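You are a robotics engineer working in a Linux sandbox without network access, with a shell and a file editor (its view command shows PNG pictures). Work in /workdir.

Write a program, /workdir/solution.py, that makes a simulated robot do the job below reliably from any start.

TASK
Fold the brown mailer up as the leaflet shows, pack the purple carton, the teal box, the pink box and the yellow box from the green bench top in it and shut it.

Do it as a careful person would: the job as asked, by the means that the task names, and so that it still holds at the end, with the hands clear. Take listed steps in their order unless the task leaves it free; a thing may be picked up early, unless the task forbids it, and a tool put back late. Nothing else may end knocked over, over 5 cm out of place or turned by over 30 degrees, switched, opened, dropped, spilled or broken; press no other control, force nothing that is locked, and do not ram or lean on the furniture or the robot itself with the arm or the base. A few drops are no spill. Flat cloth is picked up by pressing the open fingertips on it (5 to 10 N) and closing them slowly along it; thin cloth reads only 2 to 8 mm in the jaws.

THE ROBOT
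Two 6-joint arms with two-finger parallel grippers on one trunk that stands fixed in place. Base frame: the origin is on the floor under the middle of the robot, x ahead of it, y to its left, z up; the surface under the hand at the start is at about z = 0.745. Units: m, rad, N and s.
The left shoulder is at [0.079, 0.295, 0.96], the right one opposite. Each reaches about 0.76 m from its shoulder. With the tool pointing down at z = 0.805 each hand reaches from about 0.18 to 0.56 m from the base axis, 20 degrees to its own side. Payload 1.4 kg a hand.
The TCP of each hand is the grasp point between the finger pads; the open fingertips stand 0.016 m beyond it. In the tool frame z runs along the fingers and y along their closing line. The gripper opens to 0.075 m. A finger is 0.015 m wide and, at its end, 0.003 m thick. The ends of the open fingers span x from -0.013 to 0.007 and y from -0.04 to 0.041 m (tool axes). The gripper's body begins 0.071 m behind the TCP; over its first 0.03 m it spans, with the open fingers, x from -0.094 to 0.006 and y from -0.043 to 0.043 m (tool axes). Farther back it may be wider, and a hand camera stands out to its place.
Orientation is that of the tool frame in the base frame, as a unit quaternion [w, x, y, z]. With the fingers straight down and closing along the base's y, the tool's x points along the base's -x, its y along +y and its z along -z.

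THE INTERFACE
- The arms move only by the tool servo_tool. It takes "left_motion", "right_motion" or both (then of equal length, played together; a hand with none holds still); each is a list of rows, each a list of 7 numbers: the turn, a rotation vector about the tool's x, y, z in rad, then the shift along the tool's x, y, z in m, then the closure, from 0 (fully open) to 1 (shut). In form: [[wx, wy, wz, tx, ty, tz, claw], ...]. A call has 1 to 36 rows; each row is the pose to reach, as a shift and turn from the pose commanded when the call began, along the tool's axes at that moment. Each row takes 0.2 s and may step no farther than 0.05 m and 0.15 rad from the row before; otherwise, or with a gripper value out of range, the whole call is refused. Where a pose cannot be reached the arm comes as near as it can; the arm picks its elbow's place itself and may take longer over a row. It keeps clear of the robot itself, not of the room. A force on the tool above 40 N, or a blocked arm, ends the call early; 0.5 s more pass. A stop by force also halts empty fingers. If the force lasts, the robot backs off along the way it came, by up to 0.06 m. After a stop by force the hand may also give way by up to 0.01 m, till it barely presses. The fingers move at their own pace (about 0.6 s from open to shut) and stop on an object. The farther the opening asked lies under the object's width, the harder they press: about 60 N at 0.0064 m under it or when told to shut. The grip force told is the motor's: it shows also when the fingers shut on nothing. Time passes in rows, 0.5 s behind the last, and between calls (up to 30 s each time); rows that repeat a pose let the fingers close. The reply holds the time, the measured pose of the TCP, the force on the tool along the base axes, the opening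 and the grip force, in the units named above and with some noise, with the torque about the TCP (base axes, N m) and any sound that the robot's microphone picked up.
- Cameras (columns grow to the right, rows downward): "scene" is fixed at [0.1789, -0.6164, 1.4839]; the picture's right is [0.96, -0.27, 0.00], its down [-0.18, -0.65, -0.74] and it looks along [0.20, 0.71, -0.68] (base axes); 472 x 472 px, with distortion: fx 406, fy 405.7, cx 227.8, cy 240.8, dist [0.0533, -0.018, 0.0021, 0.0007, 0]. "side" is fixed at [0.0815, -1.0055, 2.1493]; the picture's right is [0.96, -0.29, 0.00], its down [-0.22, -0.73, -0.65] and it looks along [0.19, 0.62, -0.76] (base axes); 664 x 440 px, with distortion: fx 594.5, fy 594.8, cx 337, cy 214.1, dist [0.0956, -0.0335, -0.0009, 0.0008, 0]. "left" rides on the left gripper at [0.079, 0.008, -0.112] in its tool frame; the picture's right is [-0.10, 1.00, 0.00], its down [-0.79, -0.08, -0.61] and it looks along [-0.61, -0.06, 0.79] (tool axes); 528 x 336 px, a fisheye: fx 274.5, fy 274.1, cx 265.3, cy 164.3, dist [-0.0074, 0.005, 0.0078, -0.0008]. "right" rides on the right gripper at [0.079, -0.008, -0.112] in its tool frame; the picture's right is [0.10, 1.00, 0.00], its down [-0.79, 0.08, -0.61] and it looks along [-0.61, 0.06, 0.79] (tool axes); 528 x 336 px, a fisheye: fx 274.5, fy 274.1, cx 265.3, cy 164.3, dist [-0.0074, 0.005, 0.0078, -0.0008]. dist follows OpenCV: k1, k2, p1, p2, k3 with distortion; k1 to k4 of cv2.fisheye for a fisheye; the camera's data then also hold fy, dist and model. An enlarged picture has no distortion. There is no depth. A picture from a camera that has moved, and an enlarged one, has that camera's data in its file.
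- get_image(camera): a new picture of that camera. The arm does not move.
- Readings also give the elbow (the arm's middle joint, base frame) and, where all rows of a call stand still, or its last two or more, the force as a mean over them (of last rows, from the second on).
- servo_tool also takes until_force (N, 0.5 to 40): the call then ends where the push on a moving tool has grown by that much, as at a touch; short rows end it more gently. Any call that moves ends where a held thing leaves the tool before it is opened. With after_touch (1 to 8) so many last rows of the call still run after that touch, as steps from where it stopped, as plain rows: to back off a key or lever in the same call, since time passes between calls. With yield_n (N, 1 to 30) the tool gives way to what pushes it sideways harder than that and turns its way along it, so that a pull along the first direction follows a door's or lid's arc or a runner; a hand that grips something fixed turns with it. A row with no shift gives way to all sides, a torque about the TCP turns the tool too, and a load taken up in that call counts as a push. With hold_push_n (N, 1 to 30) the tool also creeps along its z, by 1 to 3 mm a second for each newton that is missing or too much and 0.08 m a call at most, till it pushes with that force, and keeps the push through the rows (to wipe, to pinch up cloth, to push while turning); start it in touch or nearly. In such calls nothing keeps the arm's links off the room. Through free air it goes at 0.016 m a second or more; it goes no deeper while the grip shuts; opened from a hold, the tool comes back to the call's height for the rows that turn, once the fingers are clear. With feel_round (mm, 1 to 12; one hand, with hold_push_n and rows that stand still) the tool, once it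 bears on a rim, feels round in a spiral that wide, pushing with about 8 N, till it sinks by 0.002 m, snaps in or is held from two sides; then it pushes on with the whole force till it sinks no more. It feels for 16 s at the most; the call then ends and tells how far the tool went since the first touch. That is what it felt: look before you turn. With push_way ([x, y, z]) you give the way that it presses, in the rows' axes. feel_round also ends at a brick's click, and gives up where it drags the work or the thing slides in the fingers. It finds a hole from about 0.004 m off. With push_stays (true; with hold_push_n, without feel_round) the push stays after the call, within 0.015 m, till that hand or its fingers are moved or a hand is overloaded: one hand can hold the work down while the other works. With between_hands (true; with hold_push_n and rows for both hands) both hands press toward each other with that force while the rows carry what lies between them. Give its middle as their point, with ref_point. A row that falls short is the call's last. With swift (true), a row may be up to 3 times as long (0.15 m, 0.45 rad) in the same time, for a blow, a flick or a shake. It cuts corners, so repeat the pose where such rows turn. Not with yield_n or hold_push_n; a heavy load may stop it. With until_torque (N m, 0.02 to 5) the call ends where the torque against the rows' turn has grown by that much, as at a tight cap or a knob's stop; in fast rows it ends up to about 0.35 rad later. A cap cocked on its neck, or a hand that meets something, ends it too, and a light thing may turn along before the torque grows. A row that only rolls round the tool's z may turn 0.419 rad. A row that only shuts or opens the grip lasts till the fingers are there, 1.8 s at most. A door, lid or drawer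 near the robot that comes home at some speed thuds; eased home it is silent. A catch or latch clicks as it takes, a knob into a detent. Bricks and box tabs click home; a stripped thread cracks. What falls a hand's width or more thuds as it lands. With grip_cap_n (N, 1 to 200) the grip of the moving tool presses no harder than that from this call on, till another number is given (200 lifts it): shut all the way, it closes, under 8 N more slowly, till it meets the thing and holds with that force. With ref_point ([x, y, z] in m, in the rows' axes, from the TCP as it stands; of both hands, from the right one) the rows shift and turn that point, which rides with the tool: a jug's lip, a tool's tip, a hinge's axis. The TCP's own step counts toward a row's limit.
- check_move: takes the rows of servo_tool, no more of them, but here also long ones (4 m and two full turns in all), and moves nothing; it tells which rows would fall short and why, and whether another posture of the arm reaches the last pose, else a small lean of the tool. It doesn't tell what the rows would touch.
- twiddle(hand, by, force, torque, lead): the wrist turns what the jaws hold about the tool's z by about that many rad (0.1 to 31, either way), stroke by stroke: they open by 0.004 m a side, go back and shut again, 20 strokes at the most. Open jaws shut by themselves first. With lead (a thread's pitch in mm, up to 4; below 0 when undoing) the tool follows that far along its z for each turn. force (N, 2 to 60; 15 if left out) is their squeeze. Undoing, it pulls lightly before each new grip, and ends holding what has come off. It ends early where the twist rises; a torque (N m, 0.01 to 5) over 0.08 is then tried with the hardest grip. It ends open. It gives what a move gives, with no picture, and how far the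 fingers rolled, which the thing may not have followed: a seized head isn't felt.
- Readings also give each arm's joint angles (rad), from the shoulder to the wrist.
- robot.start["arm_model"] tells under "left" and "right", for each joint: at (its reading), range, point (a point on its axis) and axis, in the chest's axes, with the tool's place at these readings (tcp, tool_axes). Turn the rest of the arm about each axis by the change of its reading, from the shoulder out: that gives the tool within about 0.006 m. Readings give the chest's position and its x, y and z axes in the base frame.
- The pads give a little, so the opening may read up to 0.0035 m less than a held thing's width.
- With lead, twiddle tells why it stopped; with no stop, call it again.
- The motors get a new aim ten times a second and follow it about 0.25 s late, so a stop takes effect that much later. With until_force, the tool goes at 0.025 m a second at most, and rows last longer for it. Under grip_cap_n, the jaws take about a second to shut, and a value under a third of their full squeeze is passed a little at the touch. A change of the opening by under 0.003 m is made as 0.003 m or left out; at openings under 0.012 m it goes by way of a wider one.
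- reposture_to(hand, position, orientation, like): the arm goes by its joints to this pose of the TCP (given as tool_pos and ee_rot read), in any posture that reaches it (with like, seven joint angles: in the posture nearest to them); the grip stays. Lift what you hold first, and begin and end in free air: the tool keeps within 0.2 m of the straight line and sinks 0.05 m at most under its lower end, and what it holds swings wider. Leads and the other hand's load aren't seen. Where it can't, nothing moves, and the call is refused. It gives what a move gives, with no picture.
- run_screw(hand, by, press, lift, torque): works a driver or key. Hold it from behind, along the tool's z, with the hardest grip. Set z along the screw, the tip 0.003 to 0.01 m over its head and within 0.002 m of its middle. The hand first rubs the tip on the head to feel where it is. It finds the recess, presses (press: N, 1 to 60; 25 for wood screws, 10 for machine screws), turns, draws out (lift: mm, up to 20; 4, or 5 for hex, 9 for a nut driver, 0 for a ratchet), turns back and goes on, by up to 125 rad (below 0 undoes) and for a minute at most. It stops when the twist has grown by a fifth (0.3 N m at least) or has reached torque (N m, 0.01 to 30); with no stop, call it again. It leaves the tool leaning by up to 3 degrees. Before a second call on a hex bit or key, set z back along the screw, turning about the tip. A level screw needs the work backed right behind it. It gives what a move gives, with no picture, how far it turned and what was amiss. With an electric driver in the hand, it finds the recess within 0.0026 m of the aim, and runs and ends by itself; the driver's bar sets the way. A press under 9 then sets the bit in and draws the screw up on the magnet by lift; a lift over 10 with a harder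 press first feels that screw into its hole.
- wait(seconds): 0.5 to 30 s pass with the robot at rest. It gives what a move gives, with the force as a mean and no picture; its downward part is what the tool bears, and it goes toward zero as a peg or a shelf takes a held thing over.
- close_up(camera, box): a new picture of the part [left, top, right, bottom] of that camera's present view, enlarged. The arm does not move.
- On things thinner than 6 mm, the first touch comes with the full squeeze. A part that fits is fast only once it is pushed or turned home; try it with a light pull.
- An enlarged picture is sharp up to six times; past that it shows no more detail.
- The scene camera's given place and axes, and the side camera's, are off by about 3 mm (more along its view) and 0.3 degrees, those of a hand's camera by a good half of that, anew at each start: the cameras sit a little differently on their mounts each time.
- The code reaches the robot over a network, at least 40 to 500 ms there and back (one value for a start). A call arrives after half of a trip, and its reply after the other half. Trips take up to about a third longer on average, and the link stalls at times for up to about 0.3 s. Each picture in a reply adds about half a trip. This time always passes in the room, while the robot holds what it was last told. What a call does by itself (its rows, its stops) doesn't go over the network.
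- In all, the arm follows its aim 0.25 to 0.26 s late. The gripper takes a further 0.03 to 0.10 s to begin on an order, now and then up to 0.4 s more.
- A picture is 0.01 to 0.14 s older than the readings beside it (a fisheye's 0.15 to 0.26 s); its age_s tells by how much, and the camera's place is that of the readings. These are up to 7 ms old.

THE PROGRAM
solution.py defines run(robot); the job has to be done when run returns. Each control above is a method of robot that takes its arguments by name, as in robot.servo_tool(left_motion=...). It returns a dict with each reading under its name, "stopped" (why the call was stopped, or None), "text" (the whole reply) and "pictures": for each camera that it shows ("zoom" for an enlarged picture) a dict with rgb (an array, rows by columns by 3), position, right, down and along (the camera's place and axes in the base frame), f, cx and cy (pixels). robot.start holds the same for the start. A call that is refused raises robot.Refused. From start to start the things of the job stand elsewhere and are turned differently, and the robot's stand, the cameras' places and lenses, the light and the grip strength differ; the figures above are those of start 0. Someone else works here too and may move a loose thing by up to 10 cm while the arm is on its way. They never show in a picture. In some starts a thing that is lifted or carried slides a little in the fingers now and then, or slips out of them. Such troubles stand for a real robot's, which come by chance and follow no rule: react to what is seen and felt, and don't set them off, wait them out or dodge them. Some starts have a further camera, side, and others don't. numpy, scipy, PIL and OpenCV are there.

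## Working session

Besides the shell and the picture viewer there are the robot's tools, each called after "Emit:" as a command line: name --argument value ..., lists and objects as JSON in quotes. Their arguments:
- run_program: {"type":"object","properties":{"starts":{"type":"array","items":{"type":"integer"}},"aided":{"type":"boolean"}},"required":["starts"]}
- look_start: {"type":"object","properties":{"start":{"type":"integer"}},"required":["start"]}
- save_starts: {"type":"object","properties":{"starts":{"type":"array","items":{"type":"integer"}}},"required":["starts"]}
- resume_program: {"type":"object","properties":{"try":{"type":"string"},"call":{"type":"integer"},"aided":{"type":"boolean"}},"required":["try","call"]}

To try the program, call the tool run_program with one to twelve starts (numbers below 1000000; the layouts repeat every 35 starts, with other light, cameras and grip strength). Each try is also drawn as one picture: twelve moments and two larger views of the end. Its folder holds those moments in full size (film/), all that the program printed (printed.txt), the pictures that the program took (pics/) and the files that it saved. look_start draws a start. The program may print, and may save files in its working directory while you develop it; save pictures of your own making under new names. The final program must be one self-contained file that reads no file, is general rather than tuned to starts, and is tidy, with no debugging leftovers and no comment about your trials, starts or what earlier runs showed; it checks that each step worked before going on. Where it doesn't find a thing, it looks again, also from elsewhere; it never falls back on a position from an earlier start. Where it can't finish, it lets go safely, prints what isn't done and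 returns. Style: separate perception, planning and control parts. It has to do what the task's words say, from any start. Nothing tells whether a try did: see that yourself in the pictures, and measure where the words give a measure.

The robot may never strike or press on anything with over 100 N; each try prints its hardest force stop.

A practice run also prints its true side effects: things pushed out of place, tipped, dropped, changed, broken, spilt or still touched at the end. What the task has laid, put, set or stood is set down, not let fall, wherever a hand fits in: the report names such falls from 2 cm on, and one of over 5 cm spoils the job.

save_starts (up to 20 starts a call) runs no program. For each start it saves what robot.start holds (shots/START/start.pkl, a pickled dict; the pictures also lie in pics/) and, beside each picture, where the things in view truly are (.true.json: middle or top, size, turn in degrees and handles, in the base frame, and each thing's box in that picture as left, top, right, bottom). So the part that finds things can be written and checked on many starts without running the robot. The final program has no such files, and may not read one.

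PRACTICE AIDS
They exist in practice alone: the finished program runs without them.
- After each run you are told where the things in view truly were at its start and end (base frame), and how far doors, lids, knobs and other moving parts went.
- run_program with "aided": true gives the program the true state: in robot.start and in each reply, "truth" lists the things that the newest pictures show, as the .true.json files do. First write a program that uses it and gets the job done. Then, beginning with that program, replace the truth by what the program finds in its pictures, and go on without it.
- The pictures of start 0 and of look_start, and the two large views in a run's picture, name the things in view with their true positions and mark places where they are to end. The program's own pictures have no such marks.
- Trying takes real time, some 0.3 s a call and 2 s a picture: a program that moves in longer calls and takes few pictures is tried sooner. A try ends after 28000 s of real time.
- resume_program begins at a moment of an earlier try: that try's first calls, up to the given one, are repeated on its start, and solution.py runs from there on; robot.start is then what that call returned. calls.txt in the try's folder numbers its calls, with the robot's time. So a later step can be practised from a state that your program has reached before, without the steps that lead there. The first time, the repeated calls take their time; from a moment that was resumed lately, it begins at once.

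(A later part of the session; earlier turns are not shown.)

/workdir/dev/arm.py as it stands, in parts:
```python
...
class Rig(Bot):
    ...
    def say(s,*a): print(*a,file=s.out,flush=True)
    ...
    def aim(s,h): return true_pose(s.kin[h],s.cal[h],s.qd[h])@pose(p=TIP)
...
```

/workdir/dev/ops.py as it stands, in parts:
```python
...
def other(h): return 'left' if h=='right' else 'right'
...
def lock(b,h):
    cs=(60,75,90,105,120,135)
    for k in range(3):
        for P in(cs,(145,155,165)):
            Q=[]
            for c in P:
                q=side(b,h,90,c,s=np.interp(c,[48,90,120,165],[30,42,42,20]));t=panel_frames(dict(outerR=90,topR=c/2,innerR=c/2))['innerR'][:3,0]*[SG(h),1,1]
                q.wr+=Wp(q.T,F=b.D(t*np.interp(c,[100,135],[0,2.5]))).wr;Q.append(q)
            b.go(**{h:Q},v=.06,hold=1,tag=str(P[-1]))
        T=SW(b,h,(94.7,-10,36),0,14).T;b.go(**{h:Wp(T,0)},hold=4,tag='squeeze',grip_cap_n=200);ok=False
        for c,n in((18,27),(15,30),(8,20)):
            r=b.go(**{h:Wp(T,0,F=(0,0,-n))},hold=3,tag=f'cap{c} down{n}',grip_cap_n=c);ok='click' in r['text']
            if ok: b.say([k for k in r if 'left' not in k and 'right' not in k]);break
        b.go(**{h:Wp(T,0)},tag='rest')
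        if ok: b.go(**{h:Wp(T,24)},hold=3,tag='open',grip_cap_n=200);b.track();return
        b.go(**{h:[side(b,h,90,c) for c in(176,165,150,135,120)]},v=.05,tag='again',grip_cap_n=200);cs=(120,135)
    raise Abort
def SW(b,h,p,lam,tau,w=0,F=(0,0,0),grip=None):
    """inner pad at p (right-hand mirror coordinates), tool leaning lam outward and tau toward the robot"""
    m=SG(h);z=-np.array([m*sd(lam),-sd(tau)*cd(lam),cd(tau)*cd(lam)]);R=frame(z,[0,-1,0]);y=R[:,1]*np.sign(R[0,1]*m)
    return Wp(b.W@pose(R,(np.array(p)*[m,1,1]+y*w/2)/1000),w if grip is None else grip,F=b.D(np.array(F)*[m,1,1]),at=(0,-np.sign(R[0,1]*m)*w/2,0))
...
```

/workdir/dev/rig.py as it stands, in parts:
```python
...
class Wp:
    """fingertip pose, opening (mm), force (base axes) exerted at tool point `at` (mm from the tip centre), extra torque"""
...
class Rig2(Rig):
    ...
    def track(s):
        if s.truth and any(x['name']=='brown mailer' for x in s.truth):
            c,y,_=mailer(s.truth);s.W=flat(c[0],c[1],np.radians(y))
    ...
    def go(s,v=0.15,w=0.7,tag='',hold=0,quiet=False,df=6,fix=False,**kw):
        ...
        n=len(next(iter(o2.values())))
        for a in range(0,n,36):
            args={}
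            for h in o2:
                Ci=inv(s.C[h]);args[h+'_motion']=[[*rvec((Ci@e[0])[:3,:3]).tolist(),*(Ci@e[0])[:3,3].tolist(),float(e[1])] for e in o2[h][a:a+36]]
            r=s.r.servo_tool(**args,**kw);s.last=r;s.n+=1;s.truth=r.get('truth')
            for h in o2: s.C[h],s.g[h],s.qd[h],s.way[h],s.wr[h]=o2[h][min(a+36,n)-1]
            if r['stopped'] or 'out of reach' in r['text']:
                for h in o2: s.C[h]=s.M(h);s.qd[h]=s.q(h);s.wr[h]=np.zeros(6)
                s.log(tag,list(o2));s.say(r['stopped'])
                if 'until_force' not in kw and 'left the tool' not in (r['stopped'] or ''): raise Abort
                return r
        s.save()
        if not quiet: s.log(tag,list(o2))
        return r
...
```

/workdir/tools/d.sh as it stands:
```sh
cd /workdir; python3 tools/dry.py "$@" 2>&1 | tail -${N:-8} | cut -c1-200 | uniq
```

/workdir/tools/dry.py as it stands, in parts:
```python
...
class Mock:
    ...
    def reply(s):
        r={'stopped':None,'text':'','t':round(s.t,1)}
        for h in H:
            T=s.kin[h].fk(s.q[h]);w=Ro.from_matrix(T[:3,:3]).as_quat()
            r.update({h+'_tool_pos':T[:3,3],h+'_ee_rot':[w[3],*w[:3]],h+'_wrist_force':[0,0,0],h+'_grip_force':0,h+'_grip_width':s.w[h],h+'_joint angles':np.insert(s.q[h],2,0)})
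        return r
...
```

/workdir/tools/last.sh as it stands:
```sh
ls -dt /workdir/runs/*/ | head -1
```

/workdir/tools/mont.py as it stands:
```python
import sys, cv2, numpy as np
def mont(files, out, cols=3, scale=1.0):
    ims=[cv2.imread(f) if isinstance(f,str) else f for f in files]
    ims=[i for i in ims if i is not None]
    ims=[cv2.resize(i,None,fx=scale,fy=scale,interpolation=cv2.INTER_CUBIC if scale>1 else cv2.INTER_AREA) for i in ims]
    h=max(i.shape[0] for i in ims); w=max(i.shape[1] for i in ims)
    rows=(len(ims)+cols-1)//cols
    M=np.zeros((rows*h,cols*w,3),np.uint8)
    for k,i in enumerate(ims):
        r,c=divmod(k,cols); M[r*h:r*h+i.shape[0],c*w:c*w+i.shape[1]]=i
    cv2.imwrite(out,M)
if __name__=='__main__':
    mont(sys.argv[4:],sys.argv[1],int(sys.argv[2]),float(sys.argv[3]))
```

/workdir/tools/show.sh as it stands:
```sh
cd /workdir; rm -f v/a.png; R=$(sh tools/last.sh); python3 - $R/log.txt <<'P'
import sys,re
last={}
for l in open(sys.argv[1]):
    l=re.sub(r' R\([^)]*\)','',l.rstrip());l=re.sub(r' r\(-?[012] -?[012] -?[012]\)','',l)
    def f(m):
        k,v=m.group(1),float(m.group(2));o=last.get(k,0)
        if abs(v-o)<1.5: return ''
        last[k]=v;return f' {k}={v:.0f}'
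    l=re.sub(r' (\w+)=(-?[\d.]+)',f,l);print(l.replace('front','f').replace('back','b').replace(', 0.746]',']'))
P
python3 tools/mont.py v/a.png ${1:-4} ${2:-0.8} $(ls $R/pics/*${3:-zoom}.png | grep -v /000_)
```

```bash
cd /workdir; sh tools/show.sh 3 .9
```

```text
#98 135 r(81 -13 52) e(-7 -3 3) F(-0.1 1.5 -5.2) w44.0 | [0.4, -0.01] -84.0 0 Lb_ear=84 Lf_ear=84 Rb_ear=91 Rf_ear=98 Rinner=50 Router=90 Rwall_top=71
#99 165 r(89 -15 22) e(-1 -5 -4) F(1.9 -0.4 -0.5) w28.6 | [0.4, -0.011] -84.0 0 Rf_ear=89 Rinner=82 Rwall_top=83
#100 squeeze r(95 -9 29) e(-0 1 -7) F(0.6 -1.8 4.5) w8.4 | [0.403, -0.012, 0.752] -83.0 4 Lb_ear=82 Rinner=113 Rwall_top=67
!! offset cap18 down27 right 121
#101 cap18 down27 r(89 -15 20) e(-6 -5 -16) F(2.7 -3.6 -18.0) w8.8 | [0.401, -0.011] -83.0 0
!! offset cap15 down30 right 133
#102 cap15 down30 r(89 -16 19) e(-6 -6 -17) F(2.9 -4.0 -20.3) w8.8 | [0.401, -0.011] -83.0 0
#103 cap8 down20 r(90 -14 20) e(-4 -4 -16) F(2.3 -3.0 -11.7) w9.2 | [0.401, -0.011] -83.0 0 Rinner=110 Rwall_top=70
#104 rest r(94 -14 22) e(-0 -4 -14) F(1.3 -1.6 6.8) w9.2 | [0.401, -0.012, 0.747] -83.0 0
#105 again r(95 -13 46) e(9 -3 -5) F(-0.8 0.3 -1.3) w57.4 | [0.407, -0.014] -80.0 0 Lb_ear=79 Rb_ear=89 Rinner=76 Router=85 Rwall_top=53
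#106 135 r(85 -15 46) e(-3 -5 -2) F(0.3 0.2 -2.0) w44.0 | [0.407, -0.014] -80.0 0 f=84 Rinner=80 Rwall_top=49
#107 165 r(94 -19 19) e(-0 -0 -0) F(0.6 -1.6 1.3) w27.9 | [0.407, -0.014] -80.0 0 Rinner=102 Router=89 Rwall_top=64
stopped in row 4 (right hand): the held thing left the tool; the commanded pose is now the measured one
#108 squeeze r(98 -16 28) e(4 -6 -8) r(-1 -2 3) F(-0.1 -0.7 3.3) w8.4 | [0.41, -0.014, 0.752] -80.0 3 Lf_ear=83 Louter=2 Rinner=111 Rwall_top=69
!! offset cap18 down27 right 121
#109 cap18 down27 r(93 -24 17) e(-2 -14 -19) r(-3 -0 2) F(2.5 -3.0 -18.2) w8.8 | [0.407, -0.013, 0.747] -81.0 0 Lb_ear=81
!! offset cap15 down30 right 133
#110 cap15 down30 r(93 -24 16) e(-2 -14 -20) r(-4 -0 2) F(2.6 -3.3 -21.7) w8.8 | [0.407, -0.013, 0.747] -81.0 0
#111 cap8 down20 r(97 -34 8) e(3 -24 -28) r(-7 -1 2) F(2.4 -2.0 -9.2) w9.2 | [0.402, -0.017] -83.0 0 f=87 Rinner=100 Rwall_top=80 heard: click, click
['stopped', 'text', 't', 'chest position', 'chest axes', 'heard', 'truth', 'pictures']
#112 rest r(102 -33 10) e(8 -23 -26) r(-6 -2 1) F(0.5 0.8 8.5) w9.2 | [0.403, -0.017, 0.747] -82.0 0
#113 open r(100 -29 16) e(5 -19 -20) r(-5 -1 1) F(0.4 0.9 5.7) w24.2 | [0.408, -0.018, 0.747] -80.0 0 Lb_ear=79
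#115 regrip r(95 -7 45) e(1 3 0) F(-0.3 -0.1 -0.6) w8.8 | [0.408, -0.018, 0.747] -80.0 0
#116 free l(-288 -48 170) e(14 8 0) r(9 -8 2) F(-6.5 -4.7 18.9) w0.0 | [0.41, -0.018, 0.747] -80.0 0 b=88 lid=-2 Rlid_wing=8
#117 move r(91 -7 46) e(-4 1 -1) F(0.4 0.4 -0.5) w8.8 | [0.4, 0.002, 0.747] -91.0 1
#118 roll l(-257 25 36) e(18 35 22) r(12 -6 2) F(-6.4 -8.9 -1.5) w0.0 r(104 -7 45) e(1 1 0) F(-0.6 0.2 -0.7) w8.8 | [0.401, -0.004, 0.76] -92.0 8
#120 flat l(-191 19 50) e(21 29 24) r(9 -6 2) F(-9.7 -11.3 -0.4) w0.0 r(86 -7 43) e(-10 -0 -3) F(1.9 -0.9 -7.4) w8.8 | [0.403, 0.006, 0.749] -92.0 1 Linner=7 Louter=23 Lwall_top=8
#121 outer l(-52 10 146) e(18 20 43) r(10 -7 1) F(-3.7 -3.8 -2.0) w0.0 | [0.404, 0.006, 0.748] -92.0 1
#122 135 l(-67 12 80) e(21 22 31) r(8 -6 1) F(-1.9 -2.3 -4.2) w42.9 | [0.404, 0.006, 0.748] -93.0 1 Lb_ear=83 Lf_ear=84 Louter=37 Lwall_top=1
#123 165 l(-74 17 55) e(16 27 29) r(8 -5 2) F(-1.9 -2.1 -6.4) w27.9 | [0.404, 0.006, 0.747] -93.0 1
#124 squeeze l(-71 20 74) e(24 30 38) r(9 -6 1) F(-1.8 -1.6 -5.8) w0.0 | [0.404, 0.005, 0.747] -93.0 0
#125 cap18 down27 l(-81 -11 25) e(14 -1 -11) r(0 -3 0) F(-3.1 -2.5 -18.1) w0.0 | [0.404, 0.005] -93.0 0 Lf_ear=78 Louter=22 Rinner=102 Rwall_top=78
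#126 cap15 down30 l(-80 -15 19) e(14 -5 -17) r(-1 -3 -0) F(-3.6 -2.8 -19.0) w0.0 | [0.404, 0.005] -93.0 0 Lf_ear=70 Louter=14
#127 cap8 down20 l(-82 -14 18) e(13 -4 -18) r(-1 -3 0) F(-3.8 -2.5 -8.6) w0.0 | [0.404, 0.005] -93.0 0
#128 rest l(-76 1 52) e(19 11 16) r(4 -5 0) F(-2.8 -0.9 -0.8) w0.0 | [0.404, 0.005] -93.0 0
#129 again l(-78 13 81) e(9 23 31) r(8 -3 2) F(-1.9 -3.3 -1.9) w58.1 | [0.404, 0.005, 0.747] -93.0 0
#130 135 l(-66 12 82) e(22 22 33) r(8 -6 1) F(-2.2 -2.3 -4.4) w44.0 | [0.404, 0.005, 0.747] -93.0 0
#131 165 l(-74 20 58) e(16 30 32) r(9 -5 2) F(-1.6 -1.7 -7.7) w27.5 | [0.404, 0.005] -93.0 0
#132 squeeze l(-70 21 77) e(24 31 41) r(10 -7 1) F(-1.6 -1.1 -7.2) w0.0 | [0.404, 0.005] -93.0 0 lid=-4
#133 cap18 down27 l(-85 -17 20) e(10 -7 -16) F(-3.0 -2.3 -17.4) w0.0 | [0.404, 0.005] -93.0 0 Lf_ear=62 Louter=10
#134 cap15 down30 l(-87 -21 14) e(8 -11 -22) F(-3.3 -2.9 -18.1) w0.0 | [0.404, 0.005] -93.0 0 Lf_ear=48 Louter=7
#135 cap8 down20 l(-88 -21 13) e(7 -11 -23) F(-3.2 -2.2 -7.6) w0.0 | [0.404, 0.005] -93.0 0
#136 rest l(-76 3 52) e(18 13 16) r(4 -5 0) F(-2.3 -0.6 -2.1) w0.0 | [0.404, 0.005] -93.0 0
#137 again l(-77 13 81) e(9 23 31) r(9 -3 2) F(-1.9 -3.3 -2.1) w58.1 | [0.404, 0.005] -93.0 0
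#138 135 l(-66 10 81) e(22 20 32) r(8 -6 1) F(-2.4 -2.6 -3.6) w44.0 | [0.404, 0.005] -93.0 0 lid=-2
#139 165 l(-75 20 59) e(15 30 33) r(9 -5 2) F(-1.6 -2.0 -7.2) w27.9 | [0.404, 0.005] -93.0 0
#140 squeeze l(-71 21 75) e(24 31 39) r(10 -6 1) F(-1.8 -1.7 -6.0) w0.0 | [0.404, 0.005] -93.0 0 lid=-4
#141 cap18 down27 l(-91 -20 14) e(3 -10 -22) F(-2.7 -2.9 -15.2) w0.0 | [0.404, 0.005] -93.0 0 Lf_ear=43
#142 cap15 down30 l(-93 -25 9) e(1 -15 -27) r(-3 -0 0) F(-3.0 -3.3 -15.9) w0.0 | [0.404, 0.005] -93.0 0 Lf_ear=28 Louter=4
#143 cap8 down20 l(-94 -27 8) e(0 -17 -28) r(-3 -0 0) F(-2.8 -2.4 -5.1) w0.0 | [0.404, 0.005] -93.0 0
#144 rest l(-82 1 51) e(13 11 15) r(4 -4 1) F(-2.1 -1.4 0.3) w0.0 | [0.404, 0.005] -93.0 0
#145 again l(-76 13 83) e(11 23 32) r(9 -4 2) F(-2.1 -3.0 -2.6) w58.1 | [0.404, 0.005] -93.0 0ls: cannot access '/workdir/runs/057_start24//pics/*zoom.png': No such file or directory
Traceback (most recent call last):
  File "/workdir/tools/mont.py", line 13, in <module>
    mont(sys.argv[4:],sys.argv[1],int(sys.argv[2]),float(sys.argv[3]))
    ~~~~^^^^^^^^^^^^^^^^^^^^^^^^^^^^^^^^^^^^^^^^^^^^^^^^^^^^^^^^^^^^^^
  File "/workdir/tools/mont.py", line 6, in mont
    h=max(i.shape[0] for i in ims); w=max(i.shape[1] for i in ims)
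ValueError: max() iterable argument is empty
```

View /workdir/v/a.png

```text
The path /workdir/v/a.png does not exist. Please provide a valid path.
```

```bash
cd /workdir; python3 - <<'E'
s=open('dev/ops.py').read()
a=s.index("        T=SW(b,h,(94.7,-10,36)");e=s.index("def SW")
s=s[:a]+'''        Z=lambda z,n=0:SW(b,h,(94.7,-10,z),0,14,F=(0,0,-n));o=other(h);keep=Wp(b.aim(o),0);keep.wr=b.wr[o].copy()
        while b.go(**{h:Z(38),o:keep},hold=4,tag='squeeze',grip_cap_n=200)['stopped']: pass
        ok=False
        for z,c in((38,15),(28,15),(18,13),(8,10)):
            r=b.go(**{h:[Z(z,1.6*c)]},hold=2,v=.012,tag=f'cap{c} z{z}',grip_cap_n=c);ok='click' in r['text']
            if ok: b.say(r['heard']);break
        b.go(**{h:Z(z+4)},tag='rest')
        if ok: b.go(**{h:Wp(b.aim(h),24)},hold=3,tag='open',grip_cap_n=200);b.track();return
        break
    raise Abort
'''+s[e:]
open('dev/ops.py','w').write(s)
s=open('dev/rig.py').read()
s=s.replace("for h in o2: s.C[h]=s.M(h);s.qd[h]=s.q(h);s.wr[h]=np.zeros(6)","for h in (H if r['stopped'] else o2): s.C[h]=s.M(h);s.qd[h]=s.q(h);s.wr[h]=np.zeros(6)")
open('dev/rig.py','w').write(s)
s=open('tools/dry.py').read()
s=s.replace("'text':''","'text':'click','heard':0")
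open('tools/dry.py','w').write(s)
E
N=14 sh tools/d.sh 24
```

```text
#166 wait  click
```

Emit:
resume_program --try "050_start24" --call 97 --aided true

```text
start 24: the program ran to its end; ended at 522 s after 35 calls; force stops 0; side effects: post box left inner is still touched; picture: runs/058_start24/film.png
truly, at the start (base frame, m): brown mailer middle [0.458, -0.006, 0.746], turned -87.0 degrees; purple carton middle [0.341, -0.218, 0.759], turned -82.0 degrees; brown mailer inside top [0.462, -0.006, 0.748], turned -87.0 degrees; teal box middle [0.63, -0.205, 0.753], turned -29.0 degrees; pink box middle [0.526, 0.39, 0.753], turned -1.0 degrees; yellow box middle [0.625, 0.235, 0.753], turned 108.0 degrees; brown mailer right front ear middle [0.373, -0.132, 0.746], turned to -0.0 degrees (shut 90.0, open 0.0); brown mailer front wall middle [0.366, -0.011, 0.746], turned to 0.0 degrees (shut 90.0, open 0.0); brown mailer right outer wall middle [0.465, -0.139, 0.746], turned to -0.0 degrees (shut 90.0, open 0.0); brown mailer right wall top middle [0.467, -0.176, 0.746], turned to 0.0 degrees (shut 90.0, open 0.0); brown mailer left front ear middle [0.36, 0.11, 0.746], turned to -0.0 degrees (shut 90.0, open 0.0); brown mailer right inner wall middle [0.469, -0.213, 0.746], turned to 0.0 degrees (shut 90.0, open 0.0); brown mailer left outer wall middle [0.451, 0.126, 0.746], turned to -0.0 degrees (shut 90.0, open 0.0); brown mailer right back ear middle [0.556, -0.123, 0.746], turned to 0.0 degrees (shut 90.0, open 0.0); brown mailer back wall middle [0.551, -0.001, 0.746], turned to -0.0 degrees (shut 90.0, open 0.0); brown mailer left inner wall middle [0.447, 0.2, 0.746], turned to 0.0 degrees (shut 90.0, open 0.0)
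truly, at the end (base frame, m): brown mailer middle [0.387, -0.401, 0.992], turned 38.0 degrees; purple carton middle [0.29, -0.232, 0.759], turned -87.0 degrees; brown mailer inside top [0.387, -0.405, 0.992], turned 38.0 degrees; teal box middle [0.63, -0.205, 0.753], turned -29.0 degrees; pink box middle [0.526, 0.39, 0.753], turned -1.0 degrees; yellow box middle [0.617, 0.301, 0.753], turned 62.0 degrees; brown mailer lid middle [0.278, -0.487, 0.979], turned to -0.5 degrees (shut 90.0, open 0.0); brown mailer right wall top middle [0.328, -0.41, 0.892], turned to 93.4 degrees (shut 90.0, open 0.0); brown mailer tuck flap middle [0.194, -0.508, 0.972], turned to -0.3 degrees (shut 90.0, open 0.0); brown mailer front wall middle [0.341, -0.35, 0.992], turned to 89.3 degrees (shut 90.0, open 0.0); brown mailer right lid wing middle [0.286, -0.481, 0.867], turned to 0.9 degrees (shut 90.0, open 0.0); brown mailer right inner wall middle [0.361, -0.403, 0.898], turned to 86.0 degrees (shut 90.0, open 0.0); brown mailer right outer wall middle [0.361, -0.403, 0.891], turned to 89.6 degrees (shut 90.0, open 0.0); brown mailer right front ear middle [0.355, -0.37, 0.896], turned to 89.5 degrees (shut 90.0, open 0.0); brown mailer back wall middle [0.367, -0.466, 0.987], turned to 89.2 degrees (shut 90.0, open 0.0); brown mailer right back ear middle [0.369, -0.435, 0.894], turned to 89.5 degrees (shut 90.0, open 0.0)
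truly, parts that move: brown mailer right front ear turns from 90 (shut) to 0 (open) degrees: -0 at the start, -0 to 97.6 on the way, 89.5 at the end; brown mailer front wall turns from 90 (shut) to 0 (open) degrees: 0 at the start, 0 to 89.3 on the way, 89.3 at the end; brown mailer right outer wall turns from 90 (shut) to 0 (open) degrees: -0 at the start, -0 to 90.4 on the way, 89.6 at the end; brown mailer right wall top turns from 90 (shut) to 0 (open) degrees: 0 at the start, 0 to 94.6 on the way, 93.4 at the end; brown mailer left front ear turns from 90 (shut) to 0 (open) degrees: -0 at the start, -0 to 90 on the way, 89.5 at the end; brown mailer right inner wall turns from 90 (shut) to 0 (open) degrees: 0 at the start, 0 to 113.2 on the way, 86 at the end; brown mailer left outer wall turns from 90 (shut) to 0 (open) degrees: -0 at the start, -0 to 90.4 on the way, 89.6 at the end; brown mailer right back ear turns from 90 (shut) to 0 (open) degrees: 0 at the start, 0 to 90.8 on the way, 89.5 at the end
```

```bash
cd /workdir; sh tools/show.sh 3 .9
```

```text
#98 135 r(81 -13 52) e(-7 -3 3) F(-0.1 1.5 -5.2) w44.0 | [0.4, -0.01] -84.0 0 Lb_ear=84 Lf_ear=84 Rb_ear=91 Rf_ear=98 Rinner=50 Router=90 Rwall_top=71
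#99 165 r(89 -15 22) e(-1 -5 -4) F(1.9 -0.4 -0.5) w28.6 | [0.4, -0.011] -84.0 0 Rf_ear=89 Rinner=82 Rwall_top=83
#100 squeeze l(-94 29 31) e(8 -1 1) F(-0.4 1.9 -11.2) w2.2 r(97 -11 30) e(2 -1 -8) F(0.5 -2.0 5.6) w8.4 | [0.402, -0.015, 0.752] -84.0 4 Rinner=112 Rwall_top=68
#101 cap15 z38 r(92 -17 21) e(-3 -7 -17) F(2.3 -3.4 -14.9) w8.8 | [0.4, -0.014] -84.0 0
#102 cap15 z28 r(92 -19 18) e(-2 -9 -10) F(1.7 -1.9 -19.1) w9.0 | [0.4, -0.014] -84.0 0 Rinner=104 Rwall_top=77
#103 cap13 z18 r(93 -18 16) e(-2 -8 -2) F(0.7 -0.2 -21.0) w9.2 | [0.4, -0.014] -84.0 0 Rinner=100 Rwall_top=80
#104 cap10 z8 r(93 -19 1) e(-2 -9 -7) F(1.1 -0.6 -13.4) w9.2 | [0.4, -0.014] -84.0 0 heard: click, click
click, click
#105 rest r(97 -19 5) e(2 -9 -7) F(0.4 0.4 2.4) w9.2 | [0.4, -0.014, 0.748] -84.0 1
#106 open r(95 -15 11) e(0 -5 -1) F(0.1 0.9 -0.7) w24.2 | [0.4, -0.014, 0.748] -84.0 1
#108 regrip r(95 -7 46) e(-0 3 1) F(-0.0 -0.5 0.2) w8.8 | [0.4, -0.014, 0.748] -84.0 1
#109 free l(-290 -62 168) e(3 7 -2) F(-0.4 -0.9 1.8) w0.0 | [0.4, -0.015, 0.747] -84.0 1 b=87 f=88
#110 move r(96 -9 48) e(1 -2 -1) F(0.1 0.1 0.4) w8.8 | [0.395, -0.001, 0.748] -92.0 2
#111 roll l(-275 -8 15) e(0 2 1) F(-0.2 -0.2 -0.0) w0.0 r(107 -6 47) e(5 1 0) F(-1.1 0.1 -0.8) w8.8 | [0.4, -0.006, 0.762] -93.0 9
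#113 flat l(-211 -12 23) e(1 -2 -4) F(-0.8 -0.4 1.4) w0.0 r(90 -8 45) e(-5 -1 -1) F(1.4 -1.1 -7.6) w8.8 | [0.4, 0.003, 0.749] -92.0 1 Linner=5 Louter=11 Lwall_top=6
#114 outer l(-74 -11 103) e(-4 -1 0) F(1.6 0.3 -1.4) w0.0 | [0.401, -0.003, 0.747] -92.0 0 Lf_ear=90 Linner=13 Louter=90 Lwall_top=19
#115 135 l(-78 -8 53) e(10 2 4) F(-0.6 0.5 -4.2) w44.2 | [0.401, -0.003] -92.0 0 Lb_ear=89 Linner=35 Louter=86 Lwall_top=85
#116 165 l(-84 -9 25) e(6 1 -1) F(-2.1 -0.3 -1.7) w28.6 | [0.401, -0.003] -92.0 0 Linner=63 Louter=89 Lwall_top=98
#117 squeeze l(-91 -4 32) e(3 6 -6) F(-0.8 -2.1 4.3) w8.4 r(98 -9 44) e(0 -0 -2) F(0.5 -1.1 -8.0) w8.8 | [0.403, -0.002, 0.749] -94.0 1 Linner=111 Lwall_top=69
#118 cap15 z38 l(-88 -5 28) e(7 5 -10) F(-1.4 -2.1 -19.5) w9.0 | [0.402, -0.002] -93.0 0 Linner=106 Lwall_top=74
#119 cap15 z28 l(-89 -7 23) e(5 3 -5) F(-1.2 -1.8 -20.2) w9.2 | [0.402, -0.002] -93.0 0 Linner=99 Lwall_top=82 heard: click, click
click, click
#120 rest l(-92 -6 24) e(3 4 -8) F(-1.0 -1.5 4.5) w9.0 | [0.402, -0.002, 0.748] -93.0 1
#121 open l(-91 -6 23) e(4 4 -9) F(-1.2 -1.5 4.8) w24.2 | [0.402, -0.002, 0.747] -93.0 0
#123 move r(96 -9 46) e(2 -2 -1) F(-0.0 -0.1 -2.6) w8.8 | [0.369, -0.004, 0.747] -90.0 1 b=89
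#124 drop r(270 -68 168) e(0 2 -2) F(0.0 -0.5 1.5) w29.7 | [0.369, -0.004] -90.0 0
#126 top l(-95 -9 67) e(0 -4 -3) F(-0.9 -0.6 -22.2) w0.0 | [0.369, -0.004, 0.748] -90.0 1
#127 up l(-272 -68 170) e(2 1 -0) F(-0.5 -0.2 0.6) w0.0 | [0.369, -0.004] -90.0 0
#129 top r(125 -14 56) e(31 -9 -14) r(-1 -7 -0) F(-1.2 -4.3 -16.6) w0.0 | [0.368, -0.017, 0.801] -91.0 34 f=89 Rinner=86 Rwall_top=95
#130 up r(256 -49 182) e(-10 20 12) r(12 4 -1) F(2.7 -5.0 4.7) w0.0 | [0.436, -0.246, 0.981] 62.0 93 the right forearm leant on something, up to 18 N
!! reach  left 0.0293 [1.29 0.92 0.71 1.54 2.19 1.64]
```

View /workdir/v/a.png

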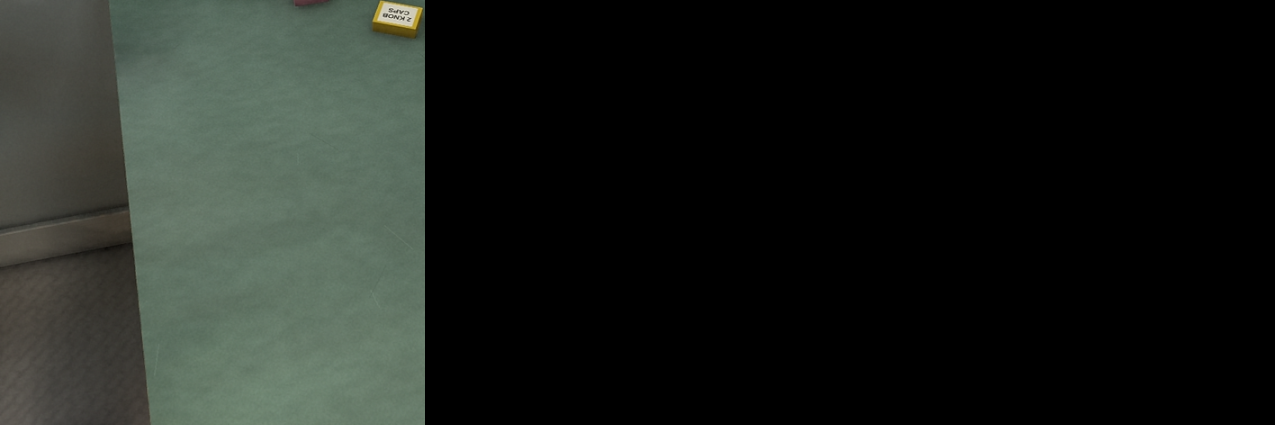

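```bash
cd /workdir; ls; cat solution.py; wc -l dev/*.py; cat tools/d.sh tools/show.sh
```

```text
dev
pics
runs
shots
solution.py
start0
tools
v
import sys; sys.path.insert(0,'/workdir/dev')
from ops import *
RESUME=('050_start24',97)
@guarded
def run(robot):
    b=start(robot,24,RESUME);b.W=flat(.402,-.012,np.radians(-84))
    lock(b,'right')
    g=SW(b,'right',(94.7,-10,45),0,20).T;b.go(right=Wp(g,24),hold=1,quiet=True);b.go(right=Wp(g,0),hold=3,tag='regrip');b.track();G=inv(b.W)@b.tip('right')
    T=b.aim('left');b.go(left=[Wp(T,0),Wp(T,30),Wp(T,30),Wp(off(T,z=-80),30),park(b,'left')],tag='free')
    b.W=flat(.40,0,np.radians(-93));b.go(right=[Wp(tilted(b.W,dz=2)@G,0)],v=.08,tag='move')
    roll_side(b,'left',G,99,10)
    T=b.aim('left');b.go(left=[Wp(off(T,z=-60),24),park(b,'left')],quiet=True)
    b.W=flat(.37,0,np.radians(-90));b.go(right=[Wp(b.aim('right'),0),Wp(tilted(b.W,dz=2)@G,0),Wp(b.W@G,0,F=(0,0,-3))],v=.08,hold=1,tag='move');drop(b,'right',G)
    for h in H:
        m=SG(h);P=lambda z,n=0:O(b,(94.7,-5,z),20,-60,150,0,(0,0,-n),m)
        b.go(**{h:[P(120),P(85)]},quiet=True);b.go(**{h:[P(70),P(70,5),P(70,22)]},v=.05,hold=2,tag='top');b.go(**{h:[P(70,2),P(120),park(b,h)]},tag='up')
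    b.go(right=Wp(pose(DOWN,[.25,-.42,.95]),0),quiet=True);b.see((0,0,100),190);b.track()
    lid(b)
def lid(b):
    L=lambda x,w,n=0:LW(b,'left',(x,59-w/2,128),w,(0,0,-n),grip=w if w>5 else 0)
    T=L(84,36).T;b.go(left=[Wp(off(T,z=-90),36),Wp(T,36)],right=park(b,'right',230),hold=1,quiet=True);b.go(left=L(84,2.8),hold=3,tag='hold');b.go(left=L(84,2.8,6),hold=1,tag='down')
    f=lambda t:np.interp(t,[0,30,90,115],[0,2.8,4.2,4.7])
    TK=lambda t,x=0,k=1,out=3:K(b,'tuck',dict(BOX,tuck=t),66,285,(68,0,180),k*f(t)+x,out)
    T=TK(0,0,0,16).T;b.go(right=[Wp(pose(p=b.D([.06,0,0]))@T,0),Wp(T,0)],quiet=True)
    push(b,'right',TK,[0,45,90,113],holder=lambda F:Wp(L(84,2.8).T,0,F=np.array([-.5*F[0],-.5*F[1],-6])),settle=1)
    b.go(right=[TK(t,0,max(0,(t-62)/51)) for t in range(105,39,-13)],left=L(84,2.8,6),v=.05,quiet=True);b.go(right=off(b.aim('right'),z=-110),tag='tuckoff')
    wing(b,'right');b.see((0,30,130),170)
    b.go(left=[L(84,2.8),L(84,36),L(84,36),Wp(off(L(84,36).T,z=-100),36)],right=Wp(b.aim('right'),0,F=(0,0,-6)),tag='swap')
    wing(b,'left');b.go(right=Wp(b.aim('right'),0),quiet=True);unwing(b,'left');b.go(left=park(b,'left',150),quiet=True);unwing(b,'right');b.track()
    t0=b.ang().get('tuck_flap',65);l0=b.ang().get('lid',0)
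    T=wedge(b,l0,t0,18,sink=-25).T;b.go(right=[Wp(pose(p=b.D([.17,-.03,-.02]))@T,75),Wp(T,75)],tag='over');b.see((0,0,130),170)
    b.go(right=[wedge(b,l,t0+l/10,np.interp(l,[0,30,50],[18,8,-2]),sink=2) for l in range(5,51,5)],v=.06,hold=1,tag='lid50');b.see((0,-20,110),130)
    for ts in((80,90),(100,112)): b.go(right=[wedge(b,51,t,sink=2,F=(0,0,-1.3)) for t in ts],v=.03,w=.2,hold=2,tag=f'tuck{ts[-1]}')
    b.go(right=[wedge(b,l,112,sink=2,F=(0,0,-1.5)) for l in(55,60,65)],v=.04,w=.3,hold=1,tag='enter');b.see((0,-20,90),130)
    b.go(right=[wedge(b,l,100,lam,rear=True,sink=2,F=(0,0,-3)) for l,lam in((67,28),(70,15))],v=.04,w=.3,hold=1,tag='letgo')
    b.go(right=[wedge(b,l,90,10,rear=True,sink=2,F=(0,0,-n)) for l,n in((80,4),(90,6),(90,14))],v=.04,w=.3,hold=2,tag='shut')
    b.go(right=[wedge(b,90,90,10,rear=True,sink=z) for z in(0,-15,-80)]+[Wp(pose(DOWN,[.25,-.42,.95]),0)],tag='off');b.see((0,0,60),130);dwell(b,5,[])
  117 dev/arm.py
  113 dev/base.py
   17 dev/exp054.py
   64 dev/fast.py
   76 dev/model.py
  173 dev/ops.py
  110 dev/rig.py
   45 dev/shape.py
  715 total
cd /workdir; python3 tools/dry.py "$@" 2>&1 | tail -${N:-8} | cut -c1-200 | uniq
cd /workdir; rm -f v/a.png; R=$(sh tools/last.sh); python3 - $R/log.txt <<'P'
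import sys,re
last={}
for l in open(sys.argv[1]):
    l=re.sub(r' R\([^)]*\)','',l.rstrip());l=re.sub(r' r\(-?[012] -?[012] -?[012]\)','',l)
    def f(m):
        k,v=m.group(1),float(m.group(2));o=last.get(k,0)
        if abs(v-o)<1.5: return ''
        last[k]=v;return f' {k}={v:.0f}'
    l=re.sub(r' (\w+)=(-?[\d.]+)',f,l);print(l.replace('front','f').replace('back','b').replace(', 0.746]',']'))
P
python3 tools/mont.py v/a.png ${1:-4} ${2:-0.8} $(ls $R/pics/*${3:-zoom}.png | grep -v /000_)
```

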